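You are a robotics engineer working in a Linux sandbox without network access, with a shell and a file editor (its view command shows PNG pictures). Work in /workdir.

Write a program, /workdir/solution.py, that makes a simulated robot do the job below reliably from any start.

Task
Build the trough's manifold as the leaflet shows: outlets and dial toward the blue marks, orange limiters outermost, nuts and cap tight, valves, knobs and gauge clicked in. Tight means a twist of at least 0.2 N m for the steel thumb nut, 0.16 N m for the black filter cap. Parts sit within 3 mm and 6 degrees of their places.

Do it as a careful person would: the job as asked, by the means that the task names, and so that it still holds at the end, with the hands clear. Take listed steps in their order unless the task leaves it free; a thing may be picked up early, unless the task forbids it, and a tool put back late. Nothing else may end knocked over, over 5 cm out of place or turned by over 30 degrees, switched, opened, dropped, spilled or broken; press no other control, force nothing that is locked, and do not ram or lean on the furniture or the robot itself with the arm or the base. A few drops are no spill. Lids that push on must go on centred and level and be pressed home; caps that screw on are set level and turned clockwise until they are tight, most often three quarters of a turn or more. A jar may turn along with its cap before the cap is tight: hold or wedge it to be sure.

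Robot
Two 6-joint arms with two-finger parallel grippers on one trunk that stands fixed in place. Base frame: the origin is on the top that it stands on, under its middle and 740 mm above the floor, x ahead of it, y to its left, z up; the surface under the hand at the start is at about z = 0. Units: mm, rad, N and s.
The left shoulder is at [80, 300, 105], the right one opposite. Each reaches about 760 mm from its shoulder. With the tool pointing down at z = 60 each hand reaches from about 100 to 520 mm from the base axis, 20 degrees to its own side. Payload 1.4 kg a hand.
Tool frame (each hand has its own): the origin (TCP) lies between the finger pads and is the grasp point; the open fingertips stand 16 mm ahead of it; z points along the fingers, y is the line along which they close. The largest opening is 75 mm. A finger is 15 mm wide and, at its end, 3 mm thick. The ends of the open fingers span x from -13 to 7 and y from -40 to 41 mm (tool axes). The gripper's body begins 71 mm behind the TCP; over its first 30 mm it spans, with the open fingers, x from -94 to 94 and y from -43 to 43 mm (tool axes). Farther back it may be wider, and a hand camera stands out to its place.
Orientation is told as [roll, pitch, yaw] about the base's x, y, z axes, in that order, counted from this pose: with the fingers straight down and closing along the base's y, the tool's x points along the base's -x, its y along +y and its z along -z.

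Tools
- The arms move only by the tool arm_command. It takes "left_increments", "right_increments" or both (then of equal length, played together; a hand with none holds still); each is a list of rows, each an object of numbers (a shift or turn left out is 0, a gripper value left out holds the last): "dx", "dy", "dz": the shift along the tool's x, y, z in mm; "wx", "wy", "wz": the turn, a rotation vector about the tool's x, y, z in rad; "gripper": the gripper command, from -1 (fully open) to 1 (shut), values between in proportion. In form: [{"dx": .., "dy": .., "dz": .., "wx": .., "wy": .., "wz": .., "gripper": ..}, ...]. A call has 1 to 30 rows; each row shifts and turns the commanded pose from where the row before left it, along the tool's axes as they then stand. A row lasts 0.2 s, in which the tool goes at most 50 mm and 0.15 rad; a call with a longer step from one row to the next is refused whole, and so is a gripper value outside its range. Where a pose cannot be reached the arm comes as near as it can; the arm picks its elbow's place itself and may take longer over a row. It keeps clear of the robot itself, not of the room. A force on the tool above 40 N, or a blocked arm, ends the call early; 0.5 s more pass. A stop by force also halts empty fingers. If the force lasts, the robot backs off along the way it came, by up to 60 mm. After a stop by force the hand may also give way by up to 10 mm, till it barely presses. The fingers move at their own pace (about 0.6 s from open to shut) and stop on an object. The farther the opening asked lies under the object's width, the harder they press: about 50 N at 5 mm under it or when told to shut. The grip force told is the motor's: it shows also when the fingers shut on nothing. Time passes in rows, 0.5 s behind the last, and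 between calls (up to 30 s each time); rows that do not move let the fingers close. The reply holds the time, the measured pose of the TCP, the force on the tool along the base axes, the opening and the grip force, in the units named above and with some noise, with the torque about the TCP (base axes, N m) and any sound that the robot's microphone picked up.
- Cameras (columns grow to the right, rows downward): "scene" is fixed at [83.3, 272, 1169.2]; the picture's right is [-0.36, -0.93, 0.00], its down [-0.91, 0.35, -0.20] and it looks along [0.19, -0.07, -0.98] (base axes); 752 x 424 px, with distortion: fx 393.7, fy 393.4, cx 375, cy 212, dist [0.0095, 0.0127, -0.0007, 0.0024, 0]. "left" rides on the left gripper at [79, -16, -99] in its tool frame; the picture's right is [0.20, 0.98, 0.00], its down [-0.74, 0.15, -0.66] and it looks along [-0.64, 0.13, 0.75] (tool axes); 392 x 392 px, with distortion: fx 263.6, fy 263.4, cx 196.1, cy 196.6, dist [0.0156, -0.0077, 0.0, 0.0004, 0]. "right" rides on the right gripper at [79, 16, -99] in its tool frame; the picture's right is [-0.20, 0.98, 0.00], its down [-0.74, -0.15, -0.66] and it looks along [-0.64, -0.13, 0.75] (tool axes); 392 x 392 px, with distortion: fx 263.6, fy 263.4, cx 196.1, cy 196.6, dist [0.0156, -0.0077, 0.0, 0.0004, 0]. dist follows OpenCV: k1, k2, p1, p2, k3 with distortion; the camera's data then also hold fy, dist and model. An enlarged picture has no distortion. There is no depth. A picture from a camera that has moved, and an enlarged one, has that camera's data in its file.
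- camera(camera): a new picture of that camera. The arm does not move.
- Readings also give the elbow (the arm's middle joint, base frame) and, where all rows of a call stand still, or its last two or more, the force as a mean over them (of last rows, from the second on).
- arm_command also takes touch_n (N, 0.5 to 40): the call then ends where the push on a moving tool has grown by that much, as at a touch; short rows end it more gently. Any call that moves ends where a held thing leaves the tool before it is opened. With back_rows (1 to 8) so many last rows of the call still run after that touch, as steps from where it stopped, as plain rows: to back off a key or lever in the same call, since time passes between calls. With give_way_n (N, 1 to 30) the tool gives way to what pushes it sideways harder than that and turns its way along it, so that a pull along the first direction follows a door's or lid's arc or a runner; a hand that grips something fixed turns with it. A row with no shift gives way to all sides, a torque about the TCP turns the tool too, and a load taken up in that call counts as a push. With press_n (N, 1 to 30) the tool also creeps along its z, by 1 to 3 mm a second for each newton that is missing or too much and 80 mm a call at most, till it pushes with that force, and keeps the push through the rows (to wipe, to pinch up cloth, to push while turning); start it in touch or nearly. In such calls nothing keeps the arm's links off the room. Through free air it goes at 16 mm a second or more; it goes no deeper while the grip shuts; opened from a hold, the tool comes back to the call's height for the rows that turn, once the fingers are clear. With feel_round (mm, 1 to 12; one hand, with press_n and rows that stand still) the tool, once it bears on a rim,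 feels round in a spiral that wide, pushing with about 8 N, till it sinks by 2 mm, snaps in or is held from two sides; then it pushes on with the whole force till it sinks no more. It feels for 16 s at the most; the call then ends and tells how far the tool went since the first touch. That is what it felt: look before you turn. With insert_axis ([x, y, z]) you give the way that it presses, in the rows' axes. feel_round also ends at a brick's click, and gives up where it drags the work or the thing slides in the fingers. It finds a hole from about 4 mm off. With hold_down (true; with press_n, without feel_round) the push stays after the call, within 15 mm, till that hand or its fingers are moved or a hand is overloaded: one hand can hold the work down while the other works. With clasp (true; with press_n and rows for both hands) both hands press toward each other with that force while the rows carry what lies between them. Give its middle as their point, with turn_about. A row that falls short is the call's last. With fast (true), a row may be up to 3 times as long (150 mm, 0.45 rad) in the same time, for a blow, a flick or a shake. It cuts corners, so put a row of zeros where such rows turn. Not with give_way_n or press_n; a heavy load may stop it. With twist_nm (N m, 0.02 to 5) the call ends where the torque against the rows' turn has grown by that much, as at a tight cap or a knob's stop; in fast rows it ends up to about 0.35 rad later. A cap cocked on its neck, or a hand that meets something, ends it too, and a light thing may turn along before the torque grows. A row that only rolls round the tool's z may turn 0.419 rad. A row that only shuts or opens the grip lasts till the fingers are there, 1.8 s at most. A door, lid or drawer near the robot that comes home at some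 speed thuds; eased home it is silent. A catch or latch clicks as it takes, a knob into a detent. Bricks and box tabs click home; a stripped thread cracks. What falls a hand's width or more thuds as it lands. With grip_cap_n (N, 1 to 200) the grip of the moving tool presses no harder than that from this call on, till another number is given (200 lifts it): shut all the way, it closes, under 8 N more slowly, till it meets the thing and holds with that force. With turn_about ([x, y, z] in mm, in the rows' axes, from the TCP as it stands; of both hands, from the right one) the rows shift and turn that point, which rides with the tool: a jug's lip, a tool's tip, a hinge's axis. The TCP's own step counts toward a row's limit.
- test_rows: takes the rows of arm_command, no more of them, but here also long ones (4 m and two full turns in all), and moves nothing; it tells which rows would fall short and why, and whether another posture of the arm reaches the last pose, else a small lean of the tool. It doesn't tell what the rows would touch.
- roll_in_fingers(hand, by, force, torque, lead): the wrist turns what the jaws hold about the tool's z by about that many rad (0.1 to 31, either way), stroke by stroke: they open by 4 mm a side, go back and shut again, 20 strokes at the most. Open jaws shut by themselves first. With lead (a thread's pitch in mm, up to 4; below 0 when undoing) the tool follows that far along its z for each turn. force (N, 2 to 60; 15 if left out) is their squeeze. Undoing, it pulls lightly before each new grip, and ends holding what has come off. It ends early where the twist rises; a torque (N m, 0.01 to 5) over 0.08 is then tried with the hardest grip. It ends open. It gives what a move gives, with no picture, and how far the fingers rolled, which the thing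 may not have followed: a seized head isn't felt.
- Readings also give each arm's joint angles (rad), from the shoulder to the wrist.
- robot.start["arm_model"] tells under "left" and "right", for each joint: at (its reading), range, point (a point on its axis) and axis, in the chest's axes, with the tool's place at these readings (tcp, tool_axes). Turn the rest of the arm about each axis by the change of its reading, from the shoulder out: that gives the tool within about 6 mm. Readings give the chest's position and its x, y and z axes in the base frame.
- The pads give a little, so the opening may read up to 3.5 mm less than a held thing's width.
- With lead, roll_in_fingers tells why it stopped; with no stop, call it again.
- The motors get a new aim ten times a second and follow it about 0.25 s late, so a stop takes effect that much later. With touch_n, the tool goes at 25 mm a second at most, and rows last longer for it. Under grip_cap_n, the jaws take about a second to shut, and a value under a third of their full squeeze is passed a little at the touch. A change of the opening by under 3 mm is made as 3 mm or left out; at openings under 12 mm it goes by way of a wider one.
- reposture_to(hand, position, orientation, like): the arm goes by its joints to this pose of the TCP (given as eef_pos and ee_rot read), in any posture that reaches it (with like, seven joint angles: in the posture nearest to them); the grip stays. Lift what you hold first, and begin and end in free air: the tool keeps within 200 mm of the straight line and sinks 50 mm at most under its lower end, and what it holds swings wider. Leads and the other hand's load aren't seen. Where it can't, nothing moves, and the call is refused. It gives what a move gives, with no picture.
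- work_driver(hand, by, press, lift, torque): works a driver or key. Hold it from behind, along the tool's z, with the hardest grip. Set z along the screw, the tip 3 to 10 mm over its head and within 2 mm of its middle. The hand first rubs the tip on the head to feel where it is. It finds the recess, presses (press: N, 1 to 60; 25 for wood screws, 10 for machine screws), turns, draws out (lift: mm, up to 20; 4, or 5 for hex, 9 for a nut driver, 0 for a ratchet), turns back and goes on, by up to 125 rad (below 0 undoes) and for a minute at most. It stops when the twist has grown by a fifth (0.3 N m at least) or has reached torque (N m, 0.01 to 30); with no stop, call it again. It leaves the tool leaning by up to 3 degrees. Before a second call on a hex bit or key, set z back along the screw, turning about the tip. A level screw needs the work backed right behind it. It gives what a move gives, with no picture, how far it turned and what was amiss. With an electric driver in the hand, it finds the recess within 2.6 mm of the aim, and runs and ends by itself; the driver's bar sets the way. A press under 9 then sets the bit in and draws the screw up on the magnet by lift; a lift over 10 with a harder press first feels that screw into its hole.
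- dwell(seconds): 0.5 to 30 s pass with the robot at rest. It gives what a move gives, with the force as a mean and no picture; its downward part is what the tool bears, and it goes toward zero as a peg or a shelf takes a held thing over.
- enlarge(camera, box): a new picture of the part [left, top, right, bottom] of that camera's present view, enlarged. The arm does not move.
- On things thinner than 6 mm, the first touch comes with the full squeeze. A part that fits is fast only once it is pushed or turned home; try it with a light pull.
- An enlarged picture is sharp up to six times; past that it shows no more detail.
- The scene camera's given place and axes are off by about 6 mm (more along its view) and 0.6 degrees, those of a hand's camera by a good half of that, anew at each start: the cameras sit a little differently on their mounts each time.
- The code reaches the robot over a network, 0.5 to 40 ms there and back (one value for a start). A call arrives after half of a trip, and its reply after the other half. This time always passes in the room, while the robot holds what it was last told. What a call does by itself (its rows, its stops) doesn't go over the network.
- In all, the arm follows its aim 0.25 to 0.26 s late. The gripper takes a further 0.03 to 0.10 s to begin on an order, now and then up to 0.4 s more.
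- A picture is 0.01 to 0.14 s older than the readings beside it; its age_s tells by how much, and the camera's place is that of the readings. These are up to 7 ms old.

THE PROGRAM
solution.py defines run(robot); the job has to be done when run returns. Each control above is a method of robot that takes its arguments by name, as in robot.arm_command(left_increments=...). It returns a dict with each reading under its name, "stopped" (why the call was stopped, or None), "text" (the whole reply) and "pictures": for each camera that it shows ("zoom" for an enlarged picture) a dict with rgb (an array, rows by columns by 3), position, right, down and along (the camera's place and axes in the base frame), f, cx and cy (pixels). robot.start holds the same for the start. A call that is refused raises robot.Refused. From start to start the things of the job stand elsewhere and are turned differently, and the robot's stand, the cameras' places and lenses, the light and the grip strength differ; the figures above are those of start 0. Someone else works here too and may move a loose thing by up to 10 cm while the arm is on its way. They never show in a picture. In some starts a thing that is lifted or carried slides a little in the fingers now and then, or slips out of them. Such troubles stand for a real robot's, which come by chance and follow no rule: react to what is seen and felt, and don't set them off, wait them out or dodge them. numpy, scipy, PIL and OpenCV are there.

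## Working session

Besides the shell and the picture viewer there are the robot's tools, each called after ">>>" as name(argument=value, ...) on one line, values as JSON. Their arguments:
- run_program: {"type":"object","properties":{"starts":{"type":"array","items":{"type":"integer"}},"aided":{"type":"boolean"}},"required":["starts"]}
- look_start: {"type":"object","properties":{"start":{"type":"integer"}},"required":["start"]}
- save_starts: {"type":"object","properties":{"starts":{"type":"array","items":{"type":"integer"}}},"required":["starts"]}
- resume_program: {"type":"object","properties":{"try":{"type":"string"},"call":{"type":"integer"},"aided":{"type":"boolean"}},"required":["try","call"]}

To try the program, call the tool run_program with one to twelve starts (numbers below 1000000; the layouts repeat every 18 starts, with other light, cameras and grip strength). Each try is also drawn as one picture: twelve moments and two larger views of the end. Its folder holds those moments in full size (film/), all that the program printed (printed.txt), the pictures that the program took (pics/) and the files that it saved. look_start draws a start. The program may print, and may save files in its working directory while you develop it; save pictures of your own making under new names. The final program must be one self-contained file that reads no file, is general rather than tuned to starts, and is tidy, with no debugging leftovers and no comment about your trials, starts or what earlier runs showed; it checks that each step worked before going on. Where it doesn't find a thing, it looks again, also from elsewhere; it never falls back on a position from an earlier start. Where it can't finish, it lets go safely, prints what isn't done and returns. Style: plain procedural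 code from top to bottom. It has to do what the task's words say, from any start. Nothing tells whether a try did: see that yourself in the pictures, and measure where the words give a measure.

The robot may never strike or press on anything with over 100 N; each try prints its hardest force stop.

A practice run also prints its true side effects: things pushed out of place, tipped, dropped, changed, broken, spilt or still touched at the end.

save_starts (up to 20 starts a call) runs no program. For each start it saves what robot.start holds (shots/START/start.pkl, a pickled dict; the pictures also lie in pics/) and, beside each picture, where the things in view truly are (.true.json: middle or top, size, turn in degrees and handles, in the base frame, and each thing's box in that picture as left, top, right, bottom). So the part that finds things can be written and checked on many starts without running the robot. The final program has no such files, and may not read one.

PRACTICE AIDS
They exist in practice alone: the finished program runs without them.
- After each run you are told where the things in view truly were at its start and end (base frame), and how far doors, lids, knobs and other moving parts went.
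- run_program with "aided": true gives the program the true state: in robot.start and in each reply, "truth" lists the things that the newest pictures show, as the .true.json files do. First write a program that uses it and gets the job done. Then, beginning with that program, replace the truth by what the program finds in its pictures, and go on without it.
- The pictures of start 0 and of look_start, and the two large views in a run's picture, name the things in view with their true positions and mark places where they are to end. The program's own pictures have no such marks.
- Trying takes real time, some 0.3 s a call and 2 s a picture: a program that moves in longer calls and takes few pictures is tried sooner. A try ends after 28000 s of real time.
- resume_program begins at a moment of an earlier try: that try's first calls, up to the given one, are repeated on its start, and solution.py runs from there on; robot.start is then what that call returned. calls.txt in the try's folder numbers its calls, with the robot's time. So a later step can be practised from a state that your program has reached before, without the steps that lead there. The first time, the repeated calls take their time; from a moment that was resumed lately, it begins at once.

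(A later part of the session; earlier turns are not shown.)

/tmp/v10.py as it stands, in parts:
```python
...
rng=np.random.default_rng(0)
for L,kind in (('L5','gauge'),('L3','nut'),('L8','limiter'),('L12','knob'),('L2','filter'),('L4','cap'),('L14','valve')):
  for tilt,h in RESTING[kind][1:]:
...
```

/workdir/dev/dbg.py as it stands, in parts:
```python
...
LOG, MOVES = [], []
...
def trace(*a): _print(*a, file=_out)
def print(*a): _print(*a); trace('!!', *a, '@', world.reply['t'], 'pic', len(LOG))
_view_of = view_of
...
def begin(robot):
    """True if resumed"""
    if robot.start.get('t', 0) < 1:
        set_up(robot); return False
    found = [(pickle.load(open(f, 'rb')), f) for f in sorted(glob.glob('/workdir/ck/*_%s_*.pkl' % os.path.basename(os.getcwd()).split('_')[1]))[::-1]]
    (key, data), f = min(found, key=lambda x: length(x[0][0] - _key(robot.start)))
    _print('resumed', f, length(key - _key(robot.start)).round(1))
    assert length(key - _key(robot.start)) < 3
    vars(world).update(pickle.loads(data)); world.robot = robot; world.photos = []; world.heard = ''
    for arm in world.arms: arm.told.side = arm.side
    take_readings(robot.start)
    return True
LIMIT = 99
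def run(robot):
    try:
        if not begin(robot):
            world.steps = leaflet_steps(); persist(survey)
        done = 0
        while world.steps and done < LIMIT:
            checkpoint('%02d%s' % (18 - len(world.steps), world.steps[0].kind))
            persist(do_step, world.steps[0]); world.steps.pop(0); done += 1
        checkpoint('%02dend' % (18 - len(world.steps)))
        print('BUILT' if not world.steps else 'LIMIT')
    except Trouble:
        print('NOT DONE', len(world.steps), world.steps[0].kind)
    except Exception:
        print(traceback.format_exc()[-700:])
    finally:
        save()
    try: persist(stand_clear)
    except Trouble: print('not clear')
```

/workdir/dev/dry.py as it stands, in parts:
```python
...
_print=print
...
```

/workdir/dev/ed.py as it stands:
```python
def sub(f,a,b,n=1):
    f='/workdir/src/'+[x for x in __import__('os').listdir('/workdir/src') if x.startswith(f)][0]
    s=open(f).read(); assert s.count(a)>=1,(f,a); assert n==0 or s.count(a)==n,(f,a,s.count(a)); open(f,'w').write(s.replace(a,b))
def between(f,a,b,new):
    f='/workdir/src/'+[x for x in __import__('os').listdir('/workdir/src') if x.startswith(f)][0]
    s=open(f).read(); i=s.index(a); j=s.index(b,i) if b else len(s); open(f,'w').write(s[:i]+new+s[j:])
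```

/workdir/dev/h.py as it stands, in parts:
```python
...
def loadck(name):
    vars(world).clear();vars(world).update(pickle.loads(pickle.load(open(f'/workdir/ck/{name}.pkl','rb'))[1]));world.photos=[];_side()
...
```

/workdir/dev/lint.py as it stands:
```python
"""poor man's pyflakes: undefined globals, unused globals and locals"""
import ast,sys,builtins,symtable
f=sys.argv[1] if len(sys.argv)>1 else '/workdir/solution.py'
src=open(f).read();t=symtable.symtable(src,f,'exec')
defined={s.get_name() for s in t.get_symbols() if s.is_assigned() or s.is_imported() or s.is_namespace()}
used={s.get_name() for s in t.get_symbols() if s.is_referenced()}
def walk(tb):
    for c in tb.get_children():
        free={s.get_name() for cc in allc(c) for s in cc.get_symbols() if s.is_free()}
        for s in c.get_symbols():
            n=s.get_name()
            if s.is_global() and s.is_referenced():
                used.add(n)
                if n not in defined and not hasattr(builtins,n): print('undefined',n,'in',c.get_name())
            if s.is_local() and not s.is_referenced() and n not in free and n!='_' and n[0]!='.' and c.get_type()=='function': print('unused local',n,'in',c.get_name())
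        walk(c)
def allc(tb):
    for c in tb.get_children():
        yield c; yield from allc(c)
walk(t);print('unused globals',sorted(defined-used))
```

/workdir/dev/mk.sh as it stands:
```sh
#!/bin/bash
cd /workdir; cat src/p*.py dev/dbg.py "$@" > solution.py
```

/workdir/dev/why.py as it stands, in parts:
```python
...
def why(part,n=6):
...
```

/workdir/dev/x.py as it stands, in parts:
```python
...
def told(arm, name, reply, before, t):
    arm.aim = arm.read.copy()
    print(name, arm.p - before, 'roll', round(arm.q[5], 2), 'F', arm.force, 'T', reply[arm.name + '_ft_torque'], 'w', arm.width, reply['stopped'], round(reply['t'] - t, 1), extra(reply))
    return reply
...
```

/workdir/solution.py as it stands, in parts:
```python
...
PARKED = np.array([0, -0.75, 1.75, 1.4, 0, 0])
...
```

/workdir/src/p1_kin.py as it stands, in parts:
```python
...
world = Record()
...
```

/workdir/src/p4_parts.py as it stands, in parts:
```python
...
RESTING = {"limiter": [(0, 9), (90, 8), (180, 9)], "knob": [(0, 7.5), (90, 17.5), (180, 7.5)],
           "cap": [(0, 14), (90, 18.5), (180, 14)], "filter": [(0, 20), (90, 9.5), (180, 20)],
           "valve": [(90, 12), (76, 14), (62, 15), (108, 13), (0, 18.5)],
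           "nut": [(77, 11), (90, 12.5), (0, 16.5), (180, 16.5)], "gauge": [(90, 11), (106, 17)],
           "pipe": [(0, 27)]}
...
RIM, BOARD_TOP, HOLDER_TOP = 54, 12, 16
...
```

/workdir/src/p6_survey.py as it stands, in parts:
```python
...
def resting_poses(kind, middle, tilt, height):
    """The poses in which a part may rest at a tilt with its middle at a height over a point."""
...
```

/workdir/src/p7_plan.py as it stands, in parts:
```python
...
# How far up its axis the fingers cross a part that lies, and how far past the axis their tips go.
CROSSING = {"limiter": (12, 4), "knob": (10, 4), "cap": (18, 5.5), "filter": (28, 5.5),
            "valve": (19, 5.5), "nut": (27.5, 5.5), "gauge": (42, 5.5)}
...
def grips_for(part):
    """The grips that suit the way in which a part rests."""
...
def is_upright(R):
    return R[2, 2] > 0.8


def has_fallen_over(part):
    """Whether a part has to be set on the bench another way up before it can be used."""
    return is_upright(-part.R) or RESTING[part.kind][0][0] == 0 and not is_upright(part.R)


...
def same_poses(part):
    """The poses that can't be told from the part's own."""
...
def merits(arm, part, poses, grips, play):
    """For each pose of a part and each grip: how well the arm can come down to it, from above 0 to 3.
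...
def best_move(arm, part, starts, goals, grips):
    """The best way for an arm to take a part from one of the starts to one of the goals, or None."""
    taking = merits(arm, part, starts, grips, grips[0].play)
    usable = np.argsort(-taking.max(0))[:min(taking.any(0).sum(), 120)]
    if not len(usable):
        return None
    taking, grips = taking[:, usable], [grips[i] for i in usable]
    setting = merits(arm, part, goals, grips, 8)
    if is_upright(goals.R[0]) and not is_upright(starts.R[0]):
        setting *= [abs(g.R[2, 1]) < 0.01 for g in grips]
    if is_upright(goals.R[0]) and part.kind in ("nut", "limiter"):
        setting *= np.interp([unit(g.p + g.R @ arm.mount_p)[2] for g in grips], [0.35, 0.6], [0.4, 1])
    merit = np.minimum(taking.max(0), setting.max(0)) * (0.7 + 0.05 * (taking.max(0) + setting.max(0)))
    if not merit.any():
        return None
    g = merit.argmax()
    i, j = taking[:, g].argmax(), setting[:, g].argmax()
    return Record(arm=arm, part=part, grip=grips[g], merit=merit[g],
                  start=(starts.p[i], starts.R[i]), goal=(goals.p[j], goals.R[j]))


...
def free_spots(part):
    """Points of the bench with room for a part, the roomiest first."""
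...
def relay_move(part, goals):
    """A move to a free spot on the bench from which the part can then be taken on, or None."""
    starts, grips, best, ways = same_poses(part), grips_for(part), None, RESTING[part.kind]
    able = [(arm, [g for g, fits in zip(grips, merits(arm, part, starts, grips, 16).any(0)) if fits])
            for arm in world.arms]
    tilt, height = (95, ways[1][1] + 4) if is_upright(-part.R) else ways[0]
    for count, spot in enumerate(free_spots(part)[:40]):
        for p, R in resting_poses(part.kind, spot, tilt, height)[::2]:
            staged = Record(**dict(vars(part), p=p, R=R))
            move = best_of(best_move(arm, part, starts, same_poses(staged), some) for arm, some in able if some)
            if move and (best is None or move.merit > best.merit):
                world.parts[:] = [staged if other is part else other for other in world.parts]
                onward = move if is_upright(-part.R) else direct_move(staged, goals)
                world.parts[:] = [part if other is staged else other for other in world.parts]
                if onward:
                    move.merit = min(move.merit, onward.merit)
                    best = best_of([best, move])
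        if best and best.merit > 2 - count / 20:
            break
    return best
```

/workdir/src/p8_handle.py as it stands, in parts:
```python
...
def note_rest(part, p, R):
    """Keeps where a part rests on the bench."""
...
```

```bash
cd /workdir && pkill -f v10.py; python - <<'E'
exec(open('/workdir/dev/ed.py').read())
sub('p7','''    tilt, height = (95, ways[1][1] + 4) if is_upright(-part.R) else ways[0]
''','''    tilt, height = ways[0]
    if has_fallen_over(part):
        tilt, height = (100, ways[1][1] + 4) if is_upright(-part.R) else (12, height + 3)
''')
sub('p7','''    if is_upright(goals.R[0]) and part.kind in''','''    if goals.p[0, 2] > BOARD_TOP and part.kind in''')
sub('p7','"limiter": (12, 4), "knob": (10, 4), "cap": (18, 5.5), "filter": (28, 5.5)','"limiter": (12, 2), "knob": (10, 4), "cap": (18, 5.5), "filter": (28, 3)')
sub('p7','''    """A move to a free spot on the bench from which the part can then be taken on, or None."""''','''    """A move to a free spot on the bench from which the part can then be taken on, or None.

    A part that has fallen over is turned by nearly a quarter turn, and drops the rest of the way by itself.
    """''')
E
sed -i "s/^for name,n in .*/for name,n in ():/; s/(('L5','gauge'),('L3','nut'),/(/" /tmp/v10.py
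export OMP_NUM_THREADS=1 OPENBLAS_NUM_THREADS=1;  (timeout 300 python /tmp/v10.py > /tmp/d1.txt 2>&1 &) ; sleep 60; cat /tmp/d1.txt
```

```text
(no output)
```

```bash
cd /workdir && cat /tmp/d1.txt; pkill -f v10.py; export OMP_NUM_THREADS=1 OPENBLAS_NUM_THREADS=1; cat > /tmp/v12.py <<'E'
import sys; A=sys.argv[1:]; sys.argv=sys.argv[:1]; exec(open('/workdir/dev/why.py').read())
import signal; signal.alarm(50)
loadck('L8'); arm=world.arms[0]
for kind in ('limiter','filter','knob','cap'):
    part=[p for p in world.parts if p.kind==kind][0]; spot=free_spots(part)[0]
    best=0
    for p,R in resting_poses(kind,spot,90,RESTING[kind][1][1])[::3]:
        note_rest(part,p,R); g=grips_for(part); best=np.maximum(best,merits(arm,part,same_poses(part),g,16).max(0))
    n=len(g)//2
    _print(kind,'take',best[:19].round(1),'\n',best[n:n+19].round(1))
    best=0
    for p,R in resting_poses(kind,spot,12,RESTING[kind][0][1]+3)[::3]:
        st=Record(**dict(vars(part),p=p,R=R)); best=np.maximum(best,merits(arm,part,same_poses(st),g,8).max(0))
    _print('set',best[:19].round(1),'\n',best[n:n+19].round(1))
E
python /tmp/v12.py | tr -s ' '
```

```text
L8 limiter 90 62 ['lim:l2.5/10>10', '+', 'lim:l2.9/40>38', 'lim:l3.0/0>0']
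limiter take [0. 0. 0. 0. 2.8 2.9 3. 3. 3. 3. 3. 3. 3. 3. 3. 3. 3. 3. 3. ] 
 [0. 2.8 2.9 2.9 2.9 3. 3. 3. 3. 3. 3. 3. 3. 3. 3. 3. 2.9 2.9 2.8]
set [3. 3. 3. 3. 3. 3. 2.8 0. 0. 0. 0. 0. 0. 0. 0. 0. 0. 0. 0. ] 
 [3. 3. 3. 3. 0. 0. 0. 0. 0. 0. 0. 0. 0. 0. 0. 0. 0. 0. 0.]
filter take [0. 0. 0. 0. 2.9 2.9 3. 3. 3. 3. 3. 3. 3. 3. 3. 3. 3. 3. 3. ] 
 [0. 2.8 3. 3. 3. 3. 3. 3. 3. 3. 3. 3. 3. 3. 3. 3. 3. 2.9 2.9]
set [3. 3. 3. 3. 3. 3. 3. 3. 0. 0. 0. 0. 0. 0. 0. 0. 0. 0. 0.] 
 [3. 3. 3. 3. 3. 3. 0. 0. 0. 0. 0. 0. 0. 0. 0. 0. 0. 0. 0.]
knob take [0. 0. 0. 3. 3. 3. 3. 3. 3. 3. 3. 3. 3. 3. 3. 3. 3. 3. 3.] 
 [2.2 3. 3. 3. 3. 3. 3. 3. 3. 3. 3. 3. 3. 3. 3. 3. 3. 3. 3. ]
set [3. 3. 3. 3. 3. 3. 0. 0. 0. 0. 0. 0. 0. 0. 0. 0. 0. 0. 0.] 
 [3. 3. 3. 3. 0. 0. 0. 0. 0. 0. 0. 0. 0. 0. 0. 0. 0. 0. 0.]
cap take [0. 0. 0. 0. 3. 3. 3. 3. 2.9 2.8 2.7 2.7 2.7 2.8 3. 3. 3. 3. 3. ] 
 [2.3 3. 3. 3. 3. 3. 3. 3. 3. 3. 2.7 2.7 2.7 2.8 2.9 3. 3. 3. 3. ]
set [3. 3. 3. 3. 3. 3. 3. 0. 0. 0. 0. 0. 0. 0. 0. 0. 0. 0. 0.] 
 [3. 3. 3. 2.9 0. 0. 0. 0. 0. 0. 0. 0. 0. 0. 0. 0. 0. 0. 0. ]
```

```bash
cd /workdir && for d in runs/033_*; do echo $d $(stat -c %y $d/solution.py | cut -c12-19) $(stat -c %y ck/$(basename $d)_00pipe.pkl | cut -c12-19) $(stat -c %y $d/log.pkl | cut -c12-19) $(stat -c %y $d/film.png | cut -c12-19); done; python - <<'E'
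s=open('/workdir/dev/dbg.py').read()
s=s.replace('''def print(*a): _print(*a); trace('!!', *a, '@', world.reply['t'], 'pic', len(LOG))''','''SAID = []
class Stop(Exception): pass
def print(*a):
    _print(*a, '@%d' % world.reply['t']); trace('!!', *a, '@', world.reply['t'], 'pic', len(LOG)); SAID.append(str(a[-1]))
    if a[0] == 'Setback:' and (len(SAID) > 3 and len(set(SAID[-4:])) == 1 or world.reply['t'] > 3600): raise Stop()''')
s=s.replace('''    except Trouble:
        print('NOT DONE', len(world.steps), world.steps[0].kind)''','''    except (Trouble, Stop):
        print('NOT DONE', len(world.steps), world.steps[0].kind)''')
s=s.replace("except Trouble: print('not clear')","except (Trouble, Stop): print('not clear')")
s=s.replace("for arm in world.arms: arm.told.side = arm.side","for arm in world.arms:\n        arm.told.side = arm.side; arm.parked = PARKED * [arm.side, 1, 1, 1, 1, 1]\n        for k, v in dict(looks=[], refused=[], came_from=arm.q).items(): vars(arm).setdefault(k, v)")
open('/workdir/dev/dbg.py','w').write(s)
E
dev/mk.sh; python dev/lint.py; df -h /workdir | tail -1; du -sh runs ck
```

```text
runs/033_start18 06:26:19 06:40:50 07:10:25 00:00:00
runs/033_start19 06:26:45 06:42:58 07:26:52 00:00:00
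runs/033_start23 06:26:18 06:42:25 07:14:05 00:00:00
runs/033_start24 06:25:58 06:42:31 07:31:58 00:00:00
runs/033_start28 06:25:59 06:41:34 06:53:51 00:00:00
runs/033_start29 06:25:59 06:39:42 07:27:11 00:00:00
runs/033_start30 06:26:20 06:50:27 07:17:41 00:00:00
runs/033_start32 06:25:59 06:42:00 08:22:23 00:00:00
runs/033_start34 06:26:41 06:42:23 07:11:57 00:00:00
runs/033_start35 06:26:40 06:42:11 06:44:24 00:00:00
runs/033_start43 06:26:39 06:41:46 07:28:15 00:00:00
runs/033_start56 06:26:19 06:41:52 07:21:21 00:00:00
unused local width in hand_balls
unused local x in hand_balls
unused local z in hand_balls
unused local radius in hand_balls
unused local gap in hand_balls
unused local drawn_in in travel
unused local hidden in lathe
unused local reach in joined
unused local smooth in slopes_of
unused local directions in slide_search
unused local maps in colour_share
unused local spread in find_shape
unused local colour in pipe_shape
unused local corners in pipe_shape
unused local pose in blocks_at
unused local x in flat_box
unused local y in flat_box
unused local half_y in flat_box
unused local top in flat_box
unused local point in ground_under
unused local radii in would_show
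unused local middle in resting_poses
unused local height in resting_poses
unused local view in identify
unused local ground in identify
unused local spread in identify
unused local key in genexpr
unused local kind in loose_parts
unused local colour in loose_parts
unused local b in gather_parts
unused local form in fit_in_photos
unused local R in fit_in_photos
unused local spread in fit_in_photos
unused local way in find_pipe
unused local first in find_pipe
unused local costs in look_at
unused local tips in grips_for
unused local tall in grips_for
unused local crossing in grips_for
unused local depth in grips_for
unused local grips in relay_move
unused local ease in turning_runs
unused globals ['run']
/dev/vda        252G  6.4G   75G   8% /
4.5G	runs
319M	ck
```

>>> run_program(starts=[36,74,41,46,48,50,52,53,39,40,44,49])

```text
start 36: the program ran to its end; ended at 1926 s after 1399 calls; force stops 0; side effects: none; picture: runs/036_start36/film.png
truly, at the start (base frame, mm): brass manifold pipe middle [487.0, 276.0, 27.0], turned -89.0 degrees; mesh filter middle [218.0, 644.0, 20.0], turned 132.0 degrees; orange flow limiter middle [511.0, 34.0, 9.0], turned 4.0 degrees; green flow limiter middle [152.0, -199.0, 9.0], turned -82.0 degrees; orange flow limiter middle [233.0, -52.0, 9.0], turned 38.0 degrees; steel thumb nut middle [320.0, 562.0, 11.0], turned 80.0 degrees; steel thumb nut middle [222.0, 587.0, 11.0], turned 164.0 degrees; black filter cap middle [311.0, 714.0, 14.0], turned 152.0 degrees; white valve head middle [409.0, 210.0, 12.0], turned -177.0 degrees; blue valve knob middle [250.0, -158.0, 8.0], turned -70.0 degrees; white valve head middle [162.0, -280.0, 12.0], turned -141.0 degrees; blue valve knob middle [596.0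, -27.0, 8.0], turned -4.0 degrees; white valve head middle [211.0, 183.0, 12.0], turned -10.0 degrees; blue valve knob middle [563.0, -135.0, 8.0], turned -134.0 degrees; white valve head middle [285.0, -9.0, 12.0], turned 51.0 degrees; blue valve knob middle [339.0, -164.0, 8.0], turned 13.0 degrees
truly, at the end (base frame, mm): brass manifold pipe middle [333.0, 259.0, 39.0], turned -90.0 degrees; mesh filter middle [334.0, 378.0, 58.0], turned 131.0 degrees; steel thumb nut middle [334.0, 434.0, 33.0], turned 83.0 degrees; steel thumb nut middle [335.0, 84.0, 33.0], turned 171.0 degrees; black filter cap middle [334.0, 377.0, 70.0], turned -158.0 degrees; blue valve knob middle [334.0, 275.0, 92.0], turned 146.0 degrees; blue valve knob middle [334.0, 138.0, 93.0], turned 15.0 degrees; blue valve knob middle [335.0, 183.0, 92.0], turned -84.0 degrees; blue valve knob middle [335.0, 229.0, 92.0], turned 143.0 degrees; pressure gauge middle [334.0, 325.0, 88.0], turned -89.0 degrees; air nozzle middle [255.0, -410.0, 21.0], turned -90.0 degrees; red fuse carrier middle [265.0, -525.0, 16.0], turned -90.0 degrees; white dryer cover middle [415.0, -365.0, 56.0], turned -90.0 degrees; manifold board middle [327.0, 259.0, 18.0], turned -90.0 degrees; teal button cap middle [385.0, -535.0, 10.0], turned -90.0 degrees; brown heater middle [505.0, -525.0, 39.0], turned -90.0 degrees
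BUILT @1922

start 74: the program ran to its end; ended at 2398 s after 1627 calls; force stops 1, the hardest at 40 N; side effects: none; picture: runs/036_start74/film.png
truly, at the start (base frame, mm): brass manifold pipe middle [447.0, 287.0, 27.0], turned -90.0 degrees; mesh filter middle [342.0, 539.0, 20.0], turned 107.0 degrees; orange flow limiter middle [219.0, 141.0, 9.0], turned -174.0 degrees; green flow limiter middle [338.0, -30.0, 9.0], turned -173.0 degrees; green flow limiter middle [325.0, -128.0, 9.0], turned -57.0 degrees; orange flow limiter middle [577.0, -82.0, 9.0], turned 6.0 degrees; steel thumb nut middle [200.0, 263.0, 11.0], turned 167.0 degrees; steel thumb nut middle [579.0, 515.0, 11.0], turned 151.0 degrees; black filter cap middle [274.0, 616.0, 14.0], turned 101.0 degrees; white valve head middle [474.0, -83.0, 12.0], turned 108.0 degrees; blue valve knob middle [245.0, -123.0, 8.0], turned 70.0 degrees; white valve head middle [110.0, 201.0, 12.0], turned -70.0 degrees; blue valve knob middle [187.0, -41.0, 8.0], turned 133.0 degrees; white valve head middle [226.0, 92.0, 12.0], turned 80.0 degrees; blue valve knob middle [146.0, 126.0, 8.0], turned 125.0 degrees; white valve head middle [490.0, 38.0, 12.0], turned -94.0 degrees
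truly, at the end (base frame, mm): brass manifold pipe middle [333.0, 261.0, 39.0], turned -90.0 degrees; steel thumb nut middle [335.0, 86.0, 33.0], turned 53.0 degrees; steel thumb nut middle [334.0, 436.0, 33.0], turned 98.0 degrees; black filter cap middle [334.0, 379.0, 70.0], turned 103.0 degrees; blue valve knob middle [335.0, 277.0, 92.0], turned 100.0 degrees; white valve head middle [335.0, 139.0, 76.0], turned -127.0 degrees; blue valve knob middle [335.0, 231.0, 92.0], turned -156.0 degrees; blue valve knob middle [335.0, 185.0, 92.0], turned -95.0 degrees; blue valve knob middle [335.0, 139.0, 92.0], turned 134.0 degrees; pressure gauge middle [335.0, 327.0, 88.0], turned -90.0 degrees; air nozzle middle [255.0, -410.0, 21.0], turned -90.0 degrees; red fuse carrier middle [265.0, -525.0, 16.0], turned -90.0 degrees; white dryer cover middle [415.0, -365.0, 56.0], turned -90.0 degrees; manifold board middle [327.0, 260.0, 18.0], turned -90.0 degrees; teal button cap middle [385.0, -535.0, 10.0], turned -90.0 degrees; brown heater middle [505.0, -525.0, 39.0], turned -90.0 degrees
Setback: the fingers missed the pipe @295
Setback: stopped in row 3 (left hand): the arm was blocked (hand on something outside); the commanded pose is now the measured one @377
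Setback: the nut is not where it had been @479
Setback: the nut does not sit in its place @567
Setback: the nut is not where it had been @964
Setback: the fingers missed the limiter @1585
BUILT @2393

start 41: the program ran to its end; ended at 903 s after 606 calls; force stops 0; side effects: none; picture: runs/036_start41/film.png
truly, at the start (base frame, mm): brass manifold pipe middle [460.0, 314.0, 27.0], turned 83.0 degrees; mesh filter middle [480.0, 620.0, 20.0], turned 171.0 degrees; orange flow limiter middle [598.0, -35.0, 9.0], turned -139.0 degrees; green flow limiter middle [108.0, -60.0, 9.0], turned -30.0 degrees; green flow limiter middle [593.0, -97.0, 9.0], turned -48.0 degrees; orange flow limiter middle [474.0, -198.0, 9.0], turned -108.0 degrees; steel thumb nut middle [232.0, 472.0, 11.0], turned 146.0 degrees; steel thumb nut middle [344.0, 729.0, 11.0], turned 62.0 degrees; black filter cap middle [309.0, 584.0, 14.0], turned -6.0 degrees; white valve head middle [148.0, 117.0, 12.0], turned -66.0 degrees; blue valve knob middle [266.0, -139.0, 8.0], turned 139.0 degrees; white valve head middle [230.0, -29.0, 12.0], turned 180.0 degrees; blue valve knob middle [75.0, 119.0, 8.0], turned -161.0 degrees; white valve head middle [379.0, -171.0, 15.0], turned -168.0 degrees; blue valve knob middle [468.0, 42.0, 8.0], turned 26.0 degrees; white valve head middle [481.0, -70.0, 12.0], turned -115.0 degrees
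truly, at the end (base frame, mm): brass manifold pipe middle [332.0, 260.0, 39.0], turned -90.0 degrees; mesh filter middle [480.0, 620.0, 20.0], turned 171.0 degrees; orange flow limiter middle [598.0, -35.0, 9.0], turned -139.0 degrees; green flow limiter middle [108.0, -60.0, 9.0], turned -30.0 degrees; green flow limiter middle [593.0, -97.0, 9.0], turned -48.0 degrees; orange flow limiter middle [474.0, -198.0, 9.0], turned -108.0 degrees; steel thumb nut middle [335.0, 85.0, 33.0], turned 167.0 degrees; steel thumb nut middle [335.0, 435.0, 33.0], turned 88.0 degrees; black filter cap middle [309.0, 584.0, 14.0], turned -6.0 degrees; white valve head middle [148.0, 117.0, 12.0], turned -66.0 degrees; blue valve knob middle [266.0, -139.0, 8.0], turned 139.0 degrees; white valve head middle [230.0, -29.0, 12.0], turned 180.0 degrees; blue valve knob middle [75.0, 119.0, 8.0], turned -161.0 degrees; white valve head middle [379.0, -171.0, 15.0], turned -168.0 degrees; blue valve knob middle [468.0, 42.0, 8.0], turned 26.0 degrees; white valve head middle [481.0, -70.0, 12.0], turned -115.0 degrees
  File "solution.py", line 1628, in seen_at
    view = close_up_of(arm, kind, p, R, 6 + within)
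  File "solution.py", line 1623, in close_up_of
    return close_up(arm, middle_of(kind, p, R), length(SIZES[kind]) / 2 + spare)
  File "solution.py", line 2287, in close_up
    v = _close_up(*a, **k); LOG[-1]['range'] = v.range
  File "solution.py", line 643, in close_up
    reply = world.robot.enlarge(camera=arm.name, box=[u - half, v - half, u + half, v + half])
           ~~~~~~~~~~~~^^
Refused: NaN is not a number from 0 to 392
 @897

start 46: the program ran to its end; ended at 1852 s after 1353 calls; force stops 0; side effects: none; picture: runs/036_start46/film.png
truly, at the start (base frame, mm): brass manifold pipe middle [460.0, 447.0, 27.0], turned -100.0 degrees; mesh filter middle [186.0, 522.0, 20.0], turned 32.0 degrees; orange flow limiter middle [551.0, -1.0, 9.0], turned 171.0 degrees; green flow limiter middle [260.0, -113.0, 9.0], turned 82.0 degrees; green flow limiter middle [310.0, 93.0, 9.0], turned 165.0 degrees; orange flow limiter middle [77.0, 0.0, 9.0], turned 121.0 degrees; steel thumb nut middle [397.0, 716.0, 11.0], turned -162.0 degrees; steel thumb nut middle [293.0, 882.0, 11.0], turned 143.0 degrees; black filter cap middle [302.0, 660.0, 14.0], turned -15.0 degrees; white valve head middle [203.0, -39.0, 12.0], turned -91.0 degrees; blue valve knob middle [318.0, -28.0, 8.0], turned 155.0 degrees; white valve head middle [254.0, 29.0, 12.0], turned -164.0 degrees; blue valve knob middle [220.0, 236.0, 8.0], turned -30.0 degrees; white valve head middle [61.0, 103.0, 12.0], turned -79.0 degrees; blue valve knob middle [154.0, 141.0, 8.0], turned -170.0 degrees; white valve head middle [491.0, 191.0, 12.0], turned -52.0 degrees
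truly, at the end (base frame, mm): brass manifold pipe middle [332.0, 360.0, 39.0], turned -90.0 degrees; orange flow limiter middle [333.0, 238.0, 47.0], turned -139.0 degrees; steel thumb nut middle [335.0, 535.0, 33.0], turned 116.0 degrees; steel thumb nut middle [335.0, 185.0, 33.0], turned 163.0 degrees; black filter cap middle [334.0, 478.0, 70.0], turned -45.0 degrees; blue valve knob middle [334.0, 376.0, 92.0], turned 66.0 degrees; blue valve knob middle [334.0, 284.0, 92.0], turned -87.0 degrees; blue valve knob middle [334.0, 330.0, 92.0], turned 151.0 degrees; blue valve knob middle [334.0, 238.0, 92.0], turned 39.0 degrees; pressure gauge middle [334.0, 426.0, 88.0], turned -90.0 degrees; air nozzle middle [255.0, -310.0, 21.0], turned -90.0 degrees; red fuse carrier middle [265.0, -425.0, 16.0], turned -90.0 degrees; manifold board middle [327.0, 360.0, 18.0], turned -90.0 degrees; teal button cap middle [385.0, -435.0, 10.0], turned -90.0 degrees; white dryer cover middle [415.0, -265.0, 56.0], turned -90.0 degrees; dryer wall plate middle [357.0, -610.0, 41.0], turned -90.0 degrees
Setback: the nut is not where it had been @664
BUILT @1847

start 48: the program ran to its end; ended at 1918 s after 1374 calls; force stops 0; side effects: none; picture: runs/036_start48/film.png
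truly, at the start (base frame, mm): brass manifold pipe middle [406.0, 218.0, 27.0], turned -89.0 degrees; mesh filter middle [416.0, 444.0, 20.0], turned 3.0 degrees; green flow limiter middle [185.0, -154.0, 9.0], turned -67.0 degrees; orange flow limiter middle [431.0, -14.0, 9.0], turned 160.0 degrees; steel thumb nut middle [46.0, 496.0, 11.0], turned 70.0 degrees; black filter cap middle [541.0, 508.0, 14.0], turned 25.0 degrees; white valve head middle [-4.0, -137.0, 12.0], turned -42.0 degrees; blue valve knob middle [276.0, -268.0, 8.0], turned 31.0 degrees; white valve head middle [172.0, 109.0, 12.0], turned 104.0 degrees; blue valve knob middle [182.0, -32.0, 8.0], turned -39.0 degrees; white valve head middle [459.0, -231.0, 12.0], turned 51.0 degrees; blue valve knob middle [533.0, -116.0, 8.0], turned -44.0 degrees; pressure gauge middle [293.0, 483.0, 11.0], turned -89.0 degrees; white dryer cover middle [365.0, -415.0, 56.0], turned -90.0 degrees; manifold board middle [277.0, 210.0, 18.0], turned -90.0 degrees; manifold leaflet middle [588.0, 215.0, 133.0], turned -91.0 degrees
truly, at the end (base frame, mm): brass manifold pipe middle [284.0, 209.0, 39.0], turned -90.0 degrees; steel thumb nut middle [285.0, 385.0, 33.0], turned 96.0 degrees; steel thumb nut middle [285.0, 35.0, 33.0], turned 146.0 degrees; black filter cap middle [286.0, 327.0, 70.0], turned -105.0 degrees; white valve head middle [285.0, 133.0, 76.0], turned -79.0 degrees; white valve head middle [285.0, 179.0, 76.0], turned -172.0 degrees; blue valve knob middle [285.0, 225.0, 92.0], turned 2.0 degrees; white valve head middle [284.0, 87.0, 76.0], turned -135.0 degrees; blue valve knob middle [285.0, 179.0, 92.0], turned -16.0 degrees; white valve head middle [285.0, 225.0, 76.0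], turned -146.0 degrees; blue valve knob middle [285.0, 133.0, 92.0], turned 16.0 degrees; pressure gauge middle [286.0, 275.0, 88.0], turned -91.0 degrees; air nozzle middle [205.0, -460.0, 21.0], turned -90.0 degrees; white dryer cover middle [365.0, -415.0, 56.0], turned -90.0 degrees; red fuse carrier middle [215.0, -575.0, 16.0], turned -90.0 degrees; manifold board middle [278.0, 210.0, 18.0], turned -90.0 degrees
Setback: the nut is not where it had been @285
Setback: the nut is not where it had been @312
Setback: no free way for the right arm @1372
BUILT @1913

start 50: the program ran to its end; ended at 2675 s after 1720 calls; force stops 0; side effects: none; picture: runs/036_start50/film.png
truly, at the start (base frame, mm): brass manifold pipe middle [472.0, 404.0, 27.0], turned -84.0 degrees; mesh filter middle [120.0, 399.0, 20.0], turned 8.0 degrees; orange flow limiter middle [210.0, 263.0, 9.0], turned -68.0 degrees; green flow limiter middle [202.0, -9.0, 9.0], turned -94.0 degrees; green flow limiter middle [641.0, 81.0, 9.0], turned -156.0 degrees; orange flow limiter middle [455.0, 143.0, 9.0], turned 22.0 degrees; steel thumb nut middle [316.0, 749.0, 11.0], turned 68.0 degrees; steel thumb nut middle [99.0, 593.0, 11.0], turned 148.0 degrees; black filter cap middle [221.0, 708.0, 14.0], turned 64.0 degrees; white valve head middle [167.0, 85.0, 12.0], turned -115.0 degrees; blue valve knob middle [322.0, 111.0, 8.0], turned 1.0 degrees; white valve head middle [396.0, -110.0, 12.0], turned 125.0 degrees; blue valve knob middle [327.0, -48.0, 8.0], turned -139.0 degrees; white valve head middle [96.0, -62.0, 12.0], turned 175.0 degrees; blue valve knob middle [111.0, 129.0, 8.0], turned 90.0 degrees; white valve head middle [545.0, -88.0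, 12.0], turned 68.0 degrees
truly, at the end (base frame, mm): brass manifold pipe middle [332.0, 359.0, 39.0], turned -90.0 degrees; orange flow limiter middle [333.0, 238.0, 47.0], turned -87.0 degrees; steel thumb nut middle [334.0, 184.0, 33.0], turned 176.0 degrees; steel thumb nut middle [333.0, 534.0, 33.0], turned 103.0 degrees; black filter cap middle [334.0, 477.0, 70.0], turned 64.0 degrees; white valve head middle [333.0, 329.0, 76.0], turned -144.0 degrees; blue valve knob middle [322.0, 111.0, 8.0], turned 1.0 degrees; white valve head middle [491.0, -155.0, 12.0], turned -101.0 degrees; blue valve knob middle [327.0, -48.0, 8.0], turned -139.0 degrees; white valve head middle [334.0, 375.0, 76.0], turned -145.0 degrees; blue valve knob middle [111.0, 129.0, 8.0], turned 90.0 degrees; white valve head middle [333.0, 283.0, 76.0], turned -120.0 degrees; blue valve knob middle [149.0, 14.0, 8.0], turned -88.0 degrees; pressure gauge middle [277.0, 833.0, 11.0], turned 54.0 degrees; red fuse carrier middle [265.0, -425.0, 16.0], turned -90.0 degrees; air nozzle middle [255.0, -310.0, 21.0], turned -90.0 degrees
Setback: the valve is not where it had been @1308
Setback: the valve is not where it had been @1607
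Setback: the valve is not where it had been @1811
Setback: no valve can be taken to its place @2255
Setback: the valve is not where it had been @2363
Setback: the valve is not where it had been @2494
Setback: the valve is not where it had been @2626
Setback: the valve is not where it had been @2664
NOT DONE 6 valve @2664

start 52: the program ran to its end; ended at 2322 s after 1635 calls; force stops 0; side effects: none; picture: runs/036_start52/film.png
truly, at the start (base frame, mm): brass manifold pipe middle [485.0, -52.0, 27.0], turned -89.0 degrees; mesh filter middle [340.0, 416.0, 20.0], turned -63.0 degrees; orange flow limiter middle [97.0, -453.0, 9.0], turned 173.0 degrees; green flow limiter middle [182.0, -513.0, 9.0], turned -154.0 degrees; green flow limiter middle [281.0, -543.0, 9.0], turned -78.0 degrees; orange flow limiter middle [238.0, -364.0, 9.0], turned -43.0 degrees; steel thumb nut middle [250.0, 229.0, 11.0], turned 155.0 degrees; steel thumb nut middle [189.0, 145.0, 11.0], turned 130.0 degrees; black filter cap middle [525.0, 279.0, 14.0], turned -132.0 degrees; white valve head middle [261.0, -428.0, 12.0], turned 154.0 degrees; blue valve knob middle [295.0, -342.0, 8.0], turned -57.0 degrees; white valve head middle [154.0, -310.0, 12.0], turned 71.0 degrees; blue valve knob middle [518.0, -300.0, 8.0], turned -18.0 degrees; white valve head middle [536.0, -398.0, 12.0], turned 111.0 degrees; blue valve knob middle [87.0, -155.0, 8.0], turned -90.0 degrees; white valve head middle [332.0, -466.0, 12.0], turned -79.0 degrees
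truly, at the end (base frame, mm): brass manifold pipe middle [333.0, -40.0, 39.0], turned -90.0 degrees; steel thumb nut middle [334.0, -214.0, 33.0], turned -98.0 degrees; steel thumb nut middle [335.0, 136.0, 33.0], turned 138.0 degrees; black filter cap middle [335.0, 78.0, 70.0], turned 148.0 degrees; white valve head middle [334.0, -70.0, 76.0], turned -170.0 degrees; blue valve knob middle [334.0, -70.0, 92.0], turned -118.0 degrees; white valve head middle [334.0, -162.0, 76.0], turned -88.0 degrees; blue valve knob middle [335.0, -24.0, 92.0], turned 171.0 degrees; white valve head middle [334.0, -116.0, 76.0], turned -126.0 degrees; blue valve knob middle [334.0, -116.0, 92.0], turned 161.0 degrees; white valve head middle [335.0, -24.0, 76.0], turned -63.0 degrees; blue valve knob middle [334.0, -162.0, 92.0], turned -17.0 degrees; pressure gauge middle [335.0, 26.0, 88.0], turned -91.0 degrees; air nozzle middle [255.0, -710.0, 21.0], turned -90.0 degrees; white dryer cover middle [415.0, -665.0, 56.0], turned -90.0 degrees
Setback: the nut is not where it had been @445
Setback: the nut is not where it had been @493
Setback: the nut is not where it had been @907
Setback: the knob is not where it had been @2064
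BUILT @2316

start 53: the program crashed; ended at 311 s after 243 calls; force stops 0; side effects: none; picture: runs/036_start53/film.png
truly, at the start (base frame, mm): brass manifold pipe middle [481.0, -16.0, 27.0], turned -91.0 degrees; mesh filter middle [337.0, 307.0, 20.0], turned -67.0 degrees; green flow limiter middle [410.0, -187.0, 9.0], turned -164.0 degrees; green flow limiter middle [559.0, -268.0, 9.0], turned -54.0 degrees; orange flow limiter middle [546.0, -386.0, 9.0], turned 75.0 degrees; steel thumb nut middle [443.0, 219.0, 11.0], turned 157.0 degrees; steel thumb nut middle [288.0, 299.0, 11.0], turned -98.0 degrees; black filter cap middle [190.0, 170.0, 14.0], turned 4.0 degrees; white valve head middle [216.0, -197.0, 12.0], turned 3.0 degrees; blue valve knob middle [518.0, -497.0, 8.0], turned -63.0 degrees; white valve head middle [624.0, -349.0, 12.0], turned -168.0 degrees; blue valve knob middle [154.0, -455.0, 8.0], turned -81.0 degrees; white valve head middle [478.0, -346.0, 12.0], turned -103.0 degrees; blue valve knob middle [296.0, -310.0, 8.0], turned -40.0 degrees; white valve head middle [623.0, -424.0, 12.0], turned 159.0 degrees; blue valve knob middle [465.0, -249.0, 8.0], turned 155.0 degrees
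truly, at the end (base frame, mm): brass manifold pipe middle [483.0, -15.0, 27.0], turned -91.0 degrees; mesh filter middle [337.0, 307.0, 20.0], turned -67.0 degrees; orange flow limiter middle [134.0, -254.0, 9.0], turned 131.0 degrees; green flow limiter middle [410.0, -187.0, 9.0], turned -164.0 degrees; green flow limiter middle [559.0, -268.0, 9.0], turned -54.0 degrees; orange flow limiter middle [546.0, -386.0, 9.0], turned 75.0 degrees; steel thumb nut middle [443.0, 219.0, 11.0], turned 157.0 degrees; steel thumb nut middle [288.0, 299.0, 11.0], turned -98.0 degrees; black filter cap middle [190.0, 170.0, 14.0], turned 4.0 degrees; white valve head middle [216.0, -197.0, 12.0], turned 3.0 degrees; blue valve knob middle [518.0, -497.0, 8.0], turned -63.0 degrees; white valve head middle [624.0, -349.0, 12.0], turned -168.0 degrees; blue valve knob middle [154.0, -455.0, 8.0], turned -81.0 degrees; white valve head middle [478.0, -346.0, 12.0], turned -103.0 degrees; blue valve knob middle [296.0, -310.0, 8.0], turned -40.0 degrees; white valve head middle [623.0, -424.0, 12.0], turned 159.0 degrees
  File "solution.py", line 399, in travel
    if way_is_clear(arm, way, width, load, margin):
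       ~~~~~~~~~~~~^^^^^^^^^^^^^^^^^^^^^^^^^^^^^^^
  File "solution.py", line 362, in way_is_clear
    q = np.vstack([np.linspace(a, b, int(abs(b - a).max() / 0.05) + 2)
                                     ~~~^^^^^^^^^^^^^^^^^^^^^^^^^
ValueError: cannot convert float NaN to integer
 @308
  r = _umath_linalg.det(a, signature=signature)
Traceback (most recent call last):
  File "solution.py", line 2342, in run
    try: persist(stand_clear)
         ~~~~~~~^^^^^^^^^^^^^
  File "solution.py", line 2236, in persist
    return action(*arguments)
  File "solution.py", line 2245, in stand_clear
    park(arm)
    ~~~~^^^^^
  File "solution.py", line 409, in park
    travel(arm, arm.parked)
    ~~~~~~^^^^^^^^^^^^^^^^^
  File "solution.py", line 400, in travel
    send(arm, aim_for(arm, np.array(way[1:])), opening=opening)
    ~~~~^^^^^^^^^^^^^^^^^^^^^^^^^^^^^^^^^^^^^^^^^^^^^^^^^^^^^^^
  File "solution.py", line 318, in send
    rows += rows_between(arm, arm.aim, aim, stride)
            ~~~~~~~~~~~~^^^^^^^^^^^^^^^^^^^^^^^^^^^
  File "solution.py", line 292, in rows_between
    count = max(length(pb - pa) / stride, length(turn_vector(Ra.T @ Rb)) / 0.14, abs(b - a).max() / 0.2)
                                                 ~~~~~~~~~~~^^^^^^^^^^^
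  File "solution.py", line 48, in turn_vector
    return Rotation.from_matrix(R).as_rotvec()
           ~~~~~~~~~~~~~~~~~~~~^^^
  File "scipy/spatial/transform/_rotation.pyx", line 1159, in scipy.spatial.transform._rotation.Rotation.from_matrix
numpy.linalg.LinAlgError: SVD did not converge

start 39: the program ran to its end; ended at 568 s after 430 calls; force stops 0; side effects: none; picture: runs/036_start39/film.png
truly, at the start (base frame, mm): brass manifold pipe middle [468.0, 257.0, 27.0], turned -97.0 degrees; mesh filter middle [219.0, 635.0, 20.0], turned 105.0 degrees; green flow limiter middle [493.0, -180.0, 9.0], turned -140.0 degrees; orange flow limiter middle [485.0, -253.0, 9.0], turned -80.0 degrees; steel thumb nut middle [517.0, 503.0, 11.0], turned 159.0 degrees; steel thumb nut middle [300.0, 492.0, 11.0], turned -4.0 degrees; black filter cap middle [383.0, 555.0, 14.0], turned -98.0 degrees; white valve head middle [230.0, 299.0, 12.0], turned 161.0 degrees; blue valve knob middle [314.0, -50.0, 8.0], turned 78.0 degrees; white valve head middle [492.0, -98.0, 12.0], turned -136.0 degrees; blue valve knob middle [588.0, -177.0, 8.0], turned -139.0 degrees; white valve head middle [584.0, -69.0, 12.0], turned -8.0 degrees; blue valve knob middle [434.0, -277.0, 8.0], turned -106.0 degrees; white valve head middle [423.0, -13.0, 12.0], turned -106.0 degrees; blue valve knob middle [325.0, -209.0, 8.0], turned -20.0 degrees; white dryer cover middle [415.0, -415.0, 56.0], turned -90.0 degrees
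truly, at the end (base frame, mm): brass manifold pipe middle [334.0, 211.0, 39.0], turned -90.0 degrees; mesh filter middle [219.0, 635.0, 20.0], turned 105.0 degrees; green flow limiter middle [493.0, -180.0, 9.0], turned -140.0 degrees; steel thumb nut middle [517.0, 503.0, 11.0], turned 159.0 degrees; steel thumb nut middle [300.0, 492.0, 11.0], turned -4.0 degrees; black filter cap middle [383.0, 555.0, 14.0], turned -98.0 degrees; white valve head middle [230.0, 299.0, 12.0], turned 161.0 degrees; white valve head middle [492.0, -98.0, 12.0], turned -136.0 degrees; blue valve knob middle [588.0, -177.0, 8.0], turned -139.0 degrees; white valve head middle [584.0, -69.0, 12.0], turned -8.0 degrees; blue valve knob middle [434.0, -277.0, 8.0], turned -106.0 degrees; blue valve knob middle [325.0, -209.0, 8.0], turned -20.0 degrees; pressure gauge middle [311.0, 585.0, 11.0], turned -72.0 degrees; air nozzle middle [255.0, -460.0, 21.0], turned -90.0 degrees; white dryer cover middle [415.0, -415.0, 56.0], turned -90.0 degrees; red fuse carrier middle [265.0, -575.0, 16.0], turned -90.0 degrees
Setback: the board is not where it had been @276
Setback: the nut is not where it had been @441
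Setback: the nut is not where it had been @476
Setback: the nut is not where it had been @523
Setback: the nut is not where it had been @563
NOT DONE 17 nut @563

start 40: the program ran to its end; ended at 2444 s after 1791 calls; force stops 0; side effects: none; picture: runs/036_start40/film.png
truly, at the start (base frame, mm): brass manifold pipe middle [440.0, 271.0, 27.0], turned -88.0 degrees; mesh filter middle [344.0, 673.0, 20.0], turned 18.0 degrees; orange flow limiter middle [243.0, -85.0, 9.0], turned 100.0 degrees; green flow limiter middle [260.0, -208.0, 9.0], turned -12.0 degrees; orange flow limiter middle [507.0, -203.0, 9.0], turned -2.0 degrees; steel thumb nut middle [143.0, 448.0, 11.0], turned 49.0 degrees; steel thumb nut middle [278.0, 598.0, 11.0], turned -125.0 degrees; black filter cap middle [25.0, 533.0, 14.0], turned 84.0 degrees; white valve head middle [147.0, 126.0, 12.0], turned -139.0 degrees; blue valve knob middle [591.0, -22.0, 8.0], turned -132.0 degrees; white valve head middle [63.0, -70.0, 12.0], turned -21.0 degrees; blue valve knob middle [294.0, -159.0, 8.0], turned 74.0 degrees; white valve head middle [167.0, 216.0, 12.0], turned 177.0 degrees; blue valve knob middle [299.0, -2.0, 8.0], turned 111.0 degrees; pressure gauge middle [357.0, 526.0, 11.0], turned 148.0 degrees; white dryer cover middle [415.0, -365.0, 56.0], turned -90.0 degrees
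truly, at the end (base frame, mm): brass manifold pipe middle [332.0, 259.0, 39.0], turned -90.0 degrees; steel thumb nut middle [333.0, 84.0, 33.0], turned 176.0 degrees; steel thumb nut middle [334.0, 434.0, 33.0], turned 112.0 degrees; black filter cap middle [335.0, 377.0, 70.0], turned 82.0 degrees; white valve head middle [333.0, 229.0, 76.0], turned -157.0 degrees; blue valve knob middle [333.0, 183.0, 92.0], turned -36.0 degrees; white valve head middle [334.0, 275.0, 76.0], turned -166.0 degrees; blue valve knob middle [333.0, 137.0, 92.0], turned 169.0 degrees; white valve head middle [333.0, 137.0, 76.0], turned -171.0 degrees; blue valve knob middle [333.0, 229.0, 92.0], turned 103.0 degrees; white valve head middle [333.0, 183.0, 76.0], turned -162.0 degrees; blue valve knob middle [334.0, 275.0, 92.0], turned 150.0 degrees; pressure gauge middle [334.0, 325.0, 88.0], turned -90.0 degrees; air nozzle middle [255.0, -410.0, 21.0], turned -90.0 degrees; red fuse carrier middle [265.0, -525.0, 16.0], turned -90.0 degrees; white dryer cover middle [415.0, -365.0, 56.0], turned -90.0 degrees
Setback: the dial does not face the marks @2363
Setback: the dial does not face the marks @2402
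BUILT @2439

start 44: the program ran to its end; ended at 2096 s after 1422 calls; force stops 0; side effects: none; picture: runs/036_start44/film.png
truly, at the start (base frame, mm): brass manifold pipe middle [464.0, 183.0, 27.0], turned -96.0 degrees; mesh filter middle [487.0, 411.0, 20.0], turned -8.0 degrees; orange flow limiter middle [591.0, -204.0, 9.0], turned 85.0 degrees; green flow limiter middle [242.0, -281.0, 9.0], turned 80.0 degrees; green flow limiter middle [491.0, -97.0, 9.0], turned -77.0 degrees; orange flow limiter middle [484.0, -219.0, 9.0], turned 118.0 degrees; steel thumb nut middle [262.0, 434.0, 11.0], turned -35.0 degrees; steel thumb nut middle [405.0, 522.0, 11.0], turned -112.0 degrees; black filter cap middle [390.0, 617.0, 14.0], turned 147.0 degrees; white valve head middle [74.0, -102.0, 12.0], turned -139.0 degrees; white valve head middle [661.0, -171.0, 12.0], turned 21.0 degrees; blue valve knob middle [224.0, -15.0, 8.0], turned -90.0 degrees; white valve head middle [173.0, 155.0, 12.0], turned -126.0 degrees; blue valve knob middle [483.0, -46.0, 8.0], turned 157.0 degrees; white valve head middle [224.0, -84.0, 12.0], turned -47.0 degrees; blue valve knob middle [277.0, -193.0, 8.0], turned 174.0 degrees
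truly, at the end (base frame, mm): brass manifold pipe middle [334.0, 161.0, 39.0], turned -90.0 degrees; orange flow limiter middle [338.0, 38.0, 69.0], turned 78.0 degrees; steel thumb nut middle [337.0, 335.0, 33.0], turned 65.0 degrees; steel thumb nut middle [335.0, -15.0, 33.0], turned 152.0 degrees; white valve head middle [74.0, -102.0, 12.0], turned -139.0 degrees; blue valve knob middle [203.0, -214.0, 8.0], turned -56.0 degrees; white valve head middle [661.0, -171.0, 12.0], turned 21.0 degrees; blue valve knob middle [224.0, -15.0, 8.0], turned -90.0 degrees; white valve head middle [173.0, 155.0, 12.0], turned -126.0 degrees; blue valve knob middle [483.0, -46.0, 8.0], turned 157.0 degrees; blue valve knob middle [277.0, -193.0, 8.0], turned 174.0 degrees; pressure gauge middle [337.0, 433.0, 11.0], turned -171.0 degrees; air nozzle middle [255.0, -510.0, 21.0], turned -90.0 degrees; white dryer cover middle [415.0, -465.0, 56.0], turned -90.0 degrees; red fuse carrier middle [265.0, -625.0, 16.0], turned -90.0 degrees; manifold board middle [329.0, 160.0, 18.0], turned -90.0 degrees
Setback: the board is not where it had been @284
Setback: the nut is not where it had been @449
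Setback: the nut is not where it had been @819
Setback: the limiter does not sit in its place @1547
Setback: the limiter does not sit in its place @1729
Setback: the limiter does not sit in its place @1910
Setback: the limiter does not sit in its place @2089
NOT DONE 10 limiter @2089

start 49: the program ran to its end; ended at 1073 s after 725 calls; force stops 0; side effects: none; picture: runs/036_start49/film.png
truly, at the start (base frame, mm): brass manifold pipe middle [443.0, 297.0, 27.0], turned -93.0 degrees; mesh filter middle [518.0, 518.0, 20.0], turned -76.0 degrees; orange flow limiter middle [524.0, -16.0, 9.0], turned 67.0 degrees; green flow limiter middle [495.0, -105.0, 9.0], turned 8.0 degrees; green flow limiter middle [326.0, -44.0, 9.0], turned 57.0 degrees; orange flow limiter middle [208.0, 31.0, 9.0], turned 29.0 degrees; steel thumb nut middle [317.0, 708.0, 11.0], turned -96.0 degrees; steel thumb nut middle [199.0, 327.0, 11.0], turned 154.0 degrees; black filter cap middle [257.0, 573.0, 14.0], turned 28.0 degrees; white valve head middle [482.0, 35.0, 12.0], turned -47.0 degrees; blue valve knob middle [159.0, -198.0, 8.0], turned 62.0 degrees; white valve head middle [195.0, 184.0, 12.0], turned 97.0 degrees; blue valve knob middle [573.0, -123.0, 8.0], turned 103.0 degrees; white valve head middle [132.0, -130.0, 12.0], turned 177.0 degrees; blue valve knob middle [57.0, 77.0, 8.0], turned -77.0 degrees; white valve head middle [554.0, -214.0, 12.0], turned -152.0 degrees
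truly, at the end (base frame, mm): brass manifold pipe middle [331.0, 260.0, 39.0], turned -90.0 degrees; mesh filter middle [518.0, 518.0, 20.0], turned -76.0 degrees; orange flow limiter middle [524.0, -16.0, 9.0], turned 67.0 degrees; green flow limiter middle [495.0, -105.0, 9.0], turned 8.0 degrees; green flow limiter middle [326.0, -44.0, 9.0], turned 57.0 degrees; orange flow limiter middle [208.0, 31.0, 9.0], turned 29.0 degrees; steel thumb nut middle [320.0, -141.0, 11.0], turned 70.0 degrees; steel thumb nut middle [332.0, 434.0, 33.0], turned -109.0 degrees; black filter cap middle [257.0, 573.0, 14.0], turned 28.0 degrees; white valve head middle [482.0, 35.0, 12.0], turned -47.0 degrees; blue valve knob middle [159.0, -198.0, 8.0], turned 62.0 degrees; white valve head middle [195.0, 184.0, 12.0], turned 97.0 degrees; blue valve knob middle [573.0, -123.0, 8.0], turned 103.0 degrees; white valve head middle [132.0, -130.0, 12.0], turned 177.0 degrees; blue valve knob middle [57.0, 77.0, 8.0], turned -77.0 degrees; white valve head middle [554.0, -214.0, 12.0], turned -152.0 degrees
Setback: the nut is not where it had been @604
Setback: the nut is not where it had been @645
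Setback: the nut is not where it had been @1025
Setback: the nut is not where it had been @1065
NOT DONE 16 nut @1065
```

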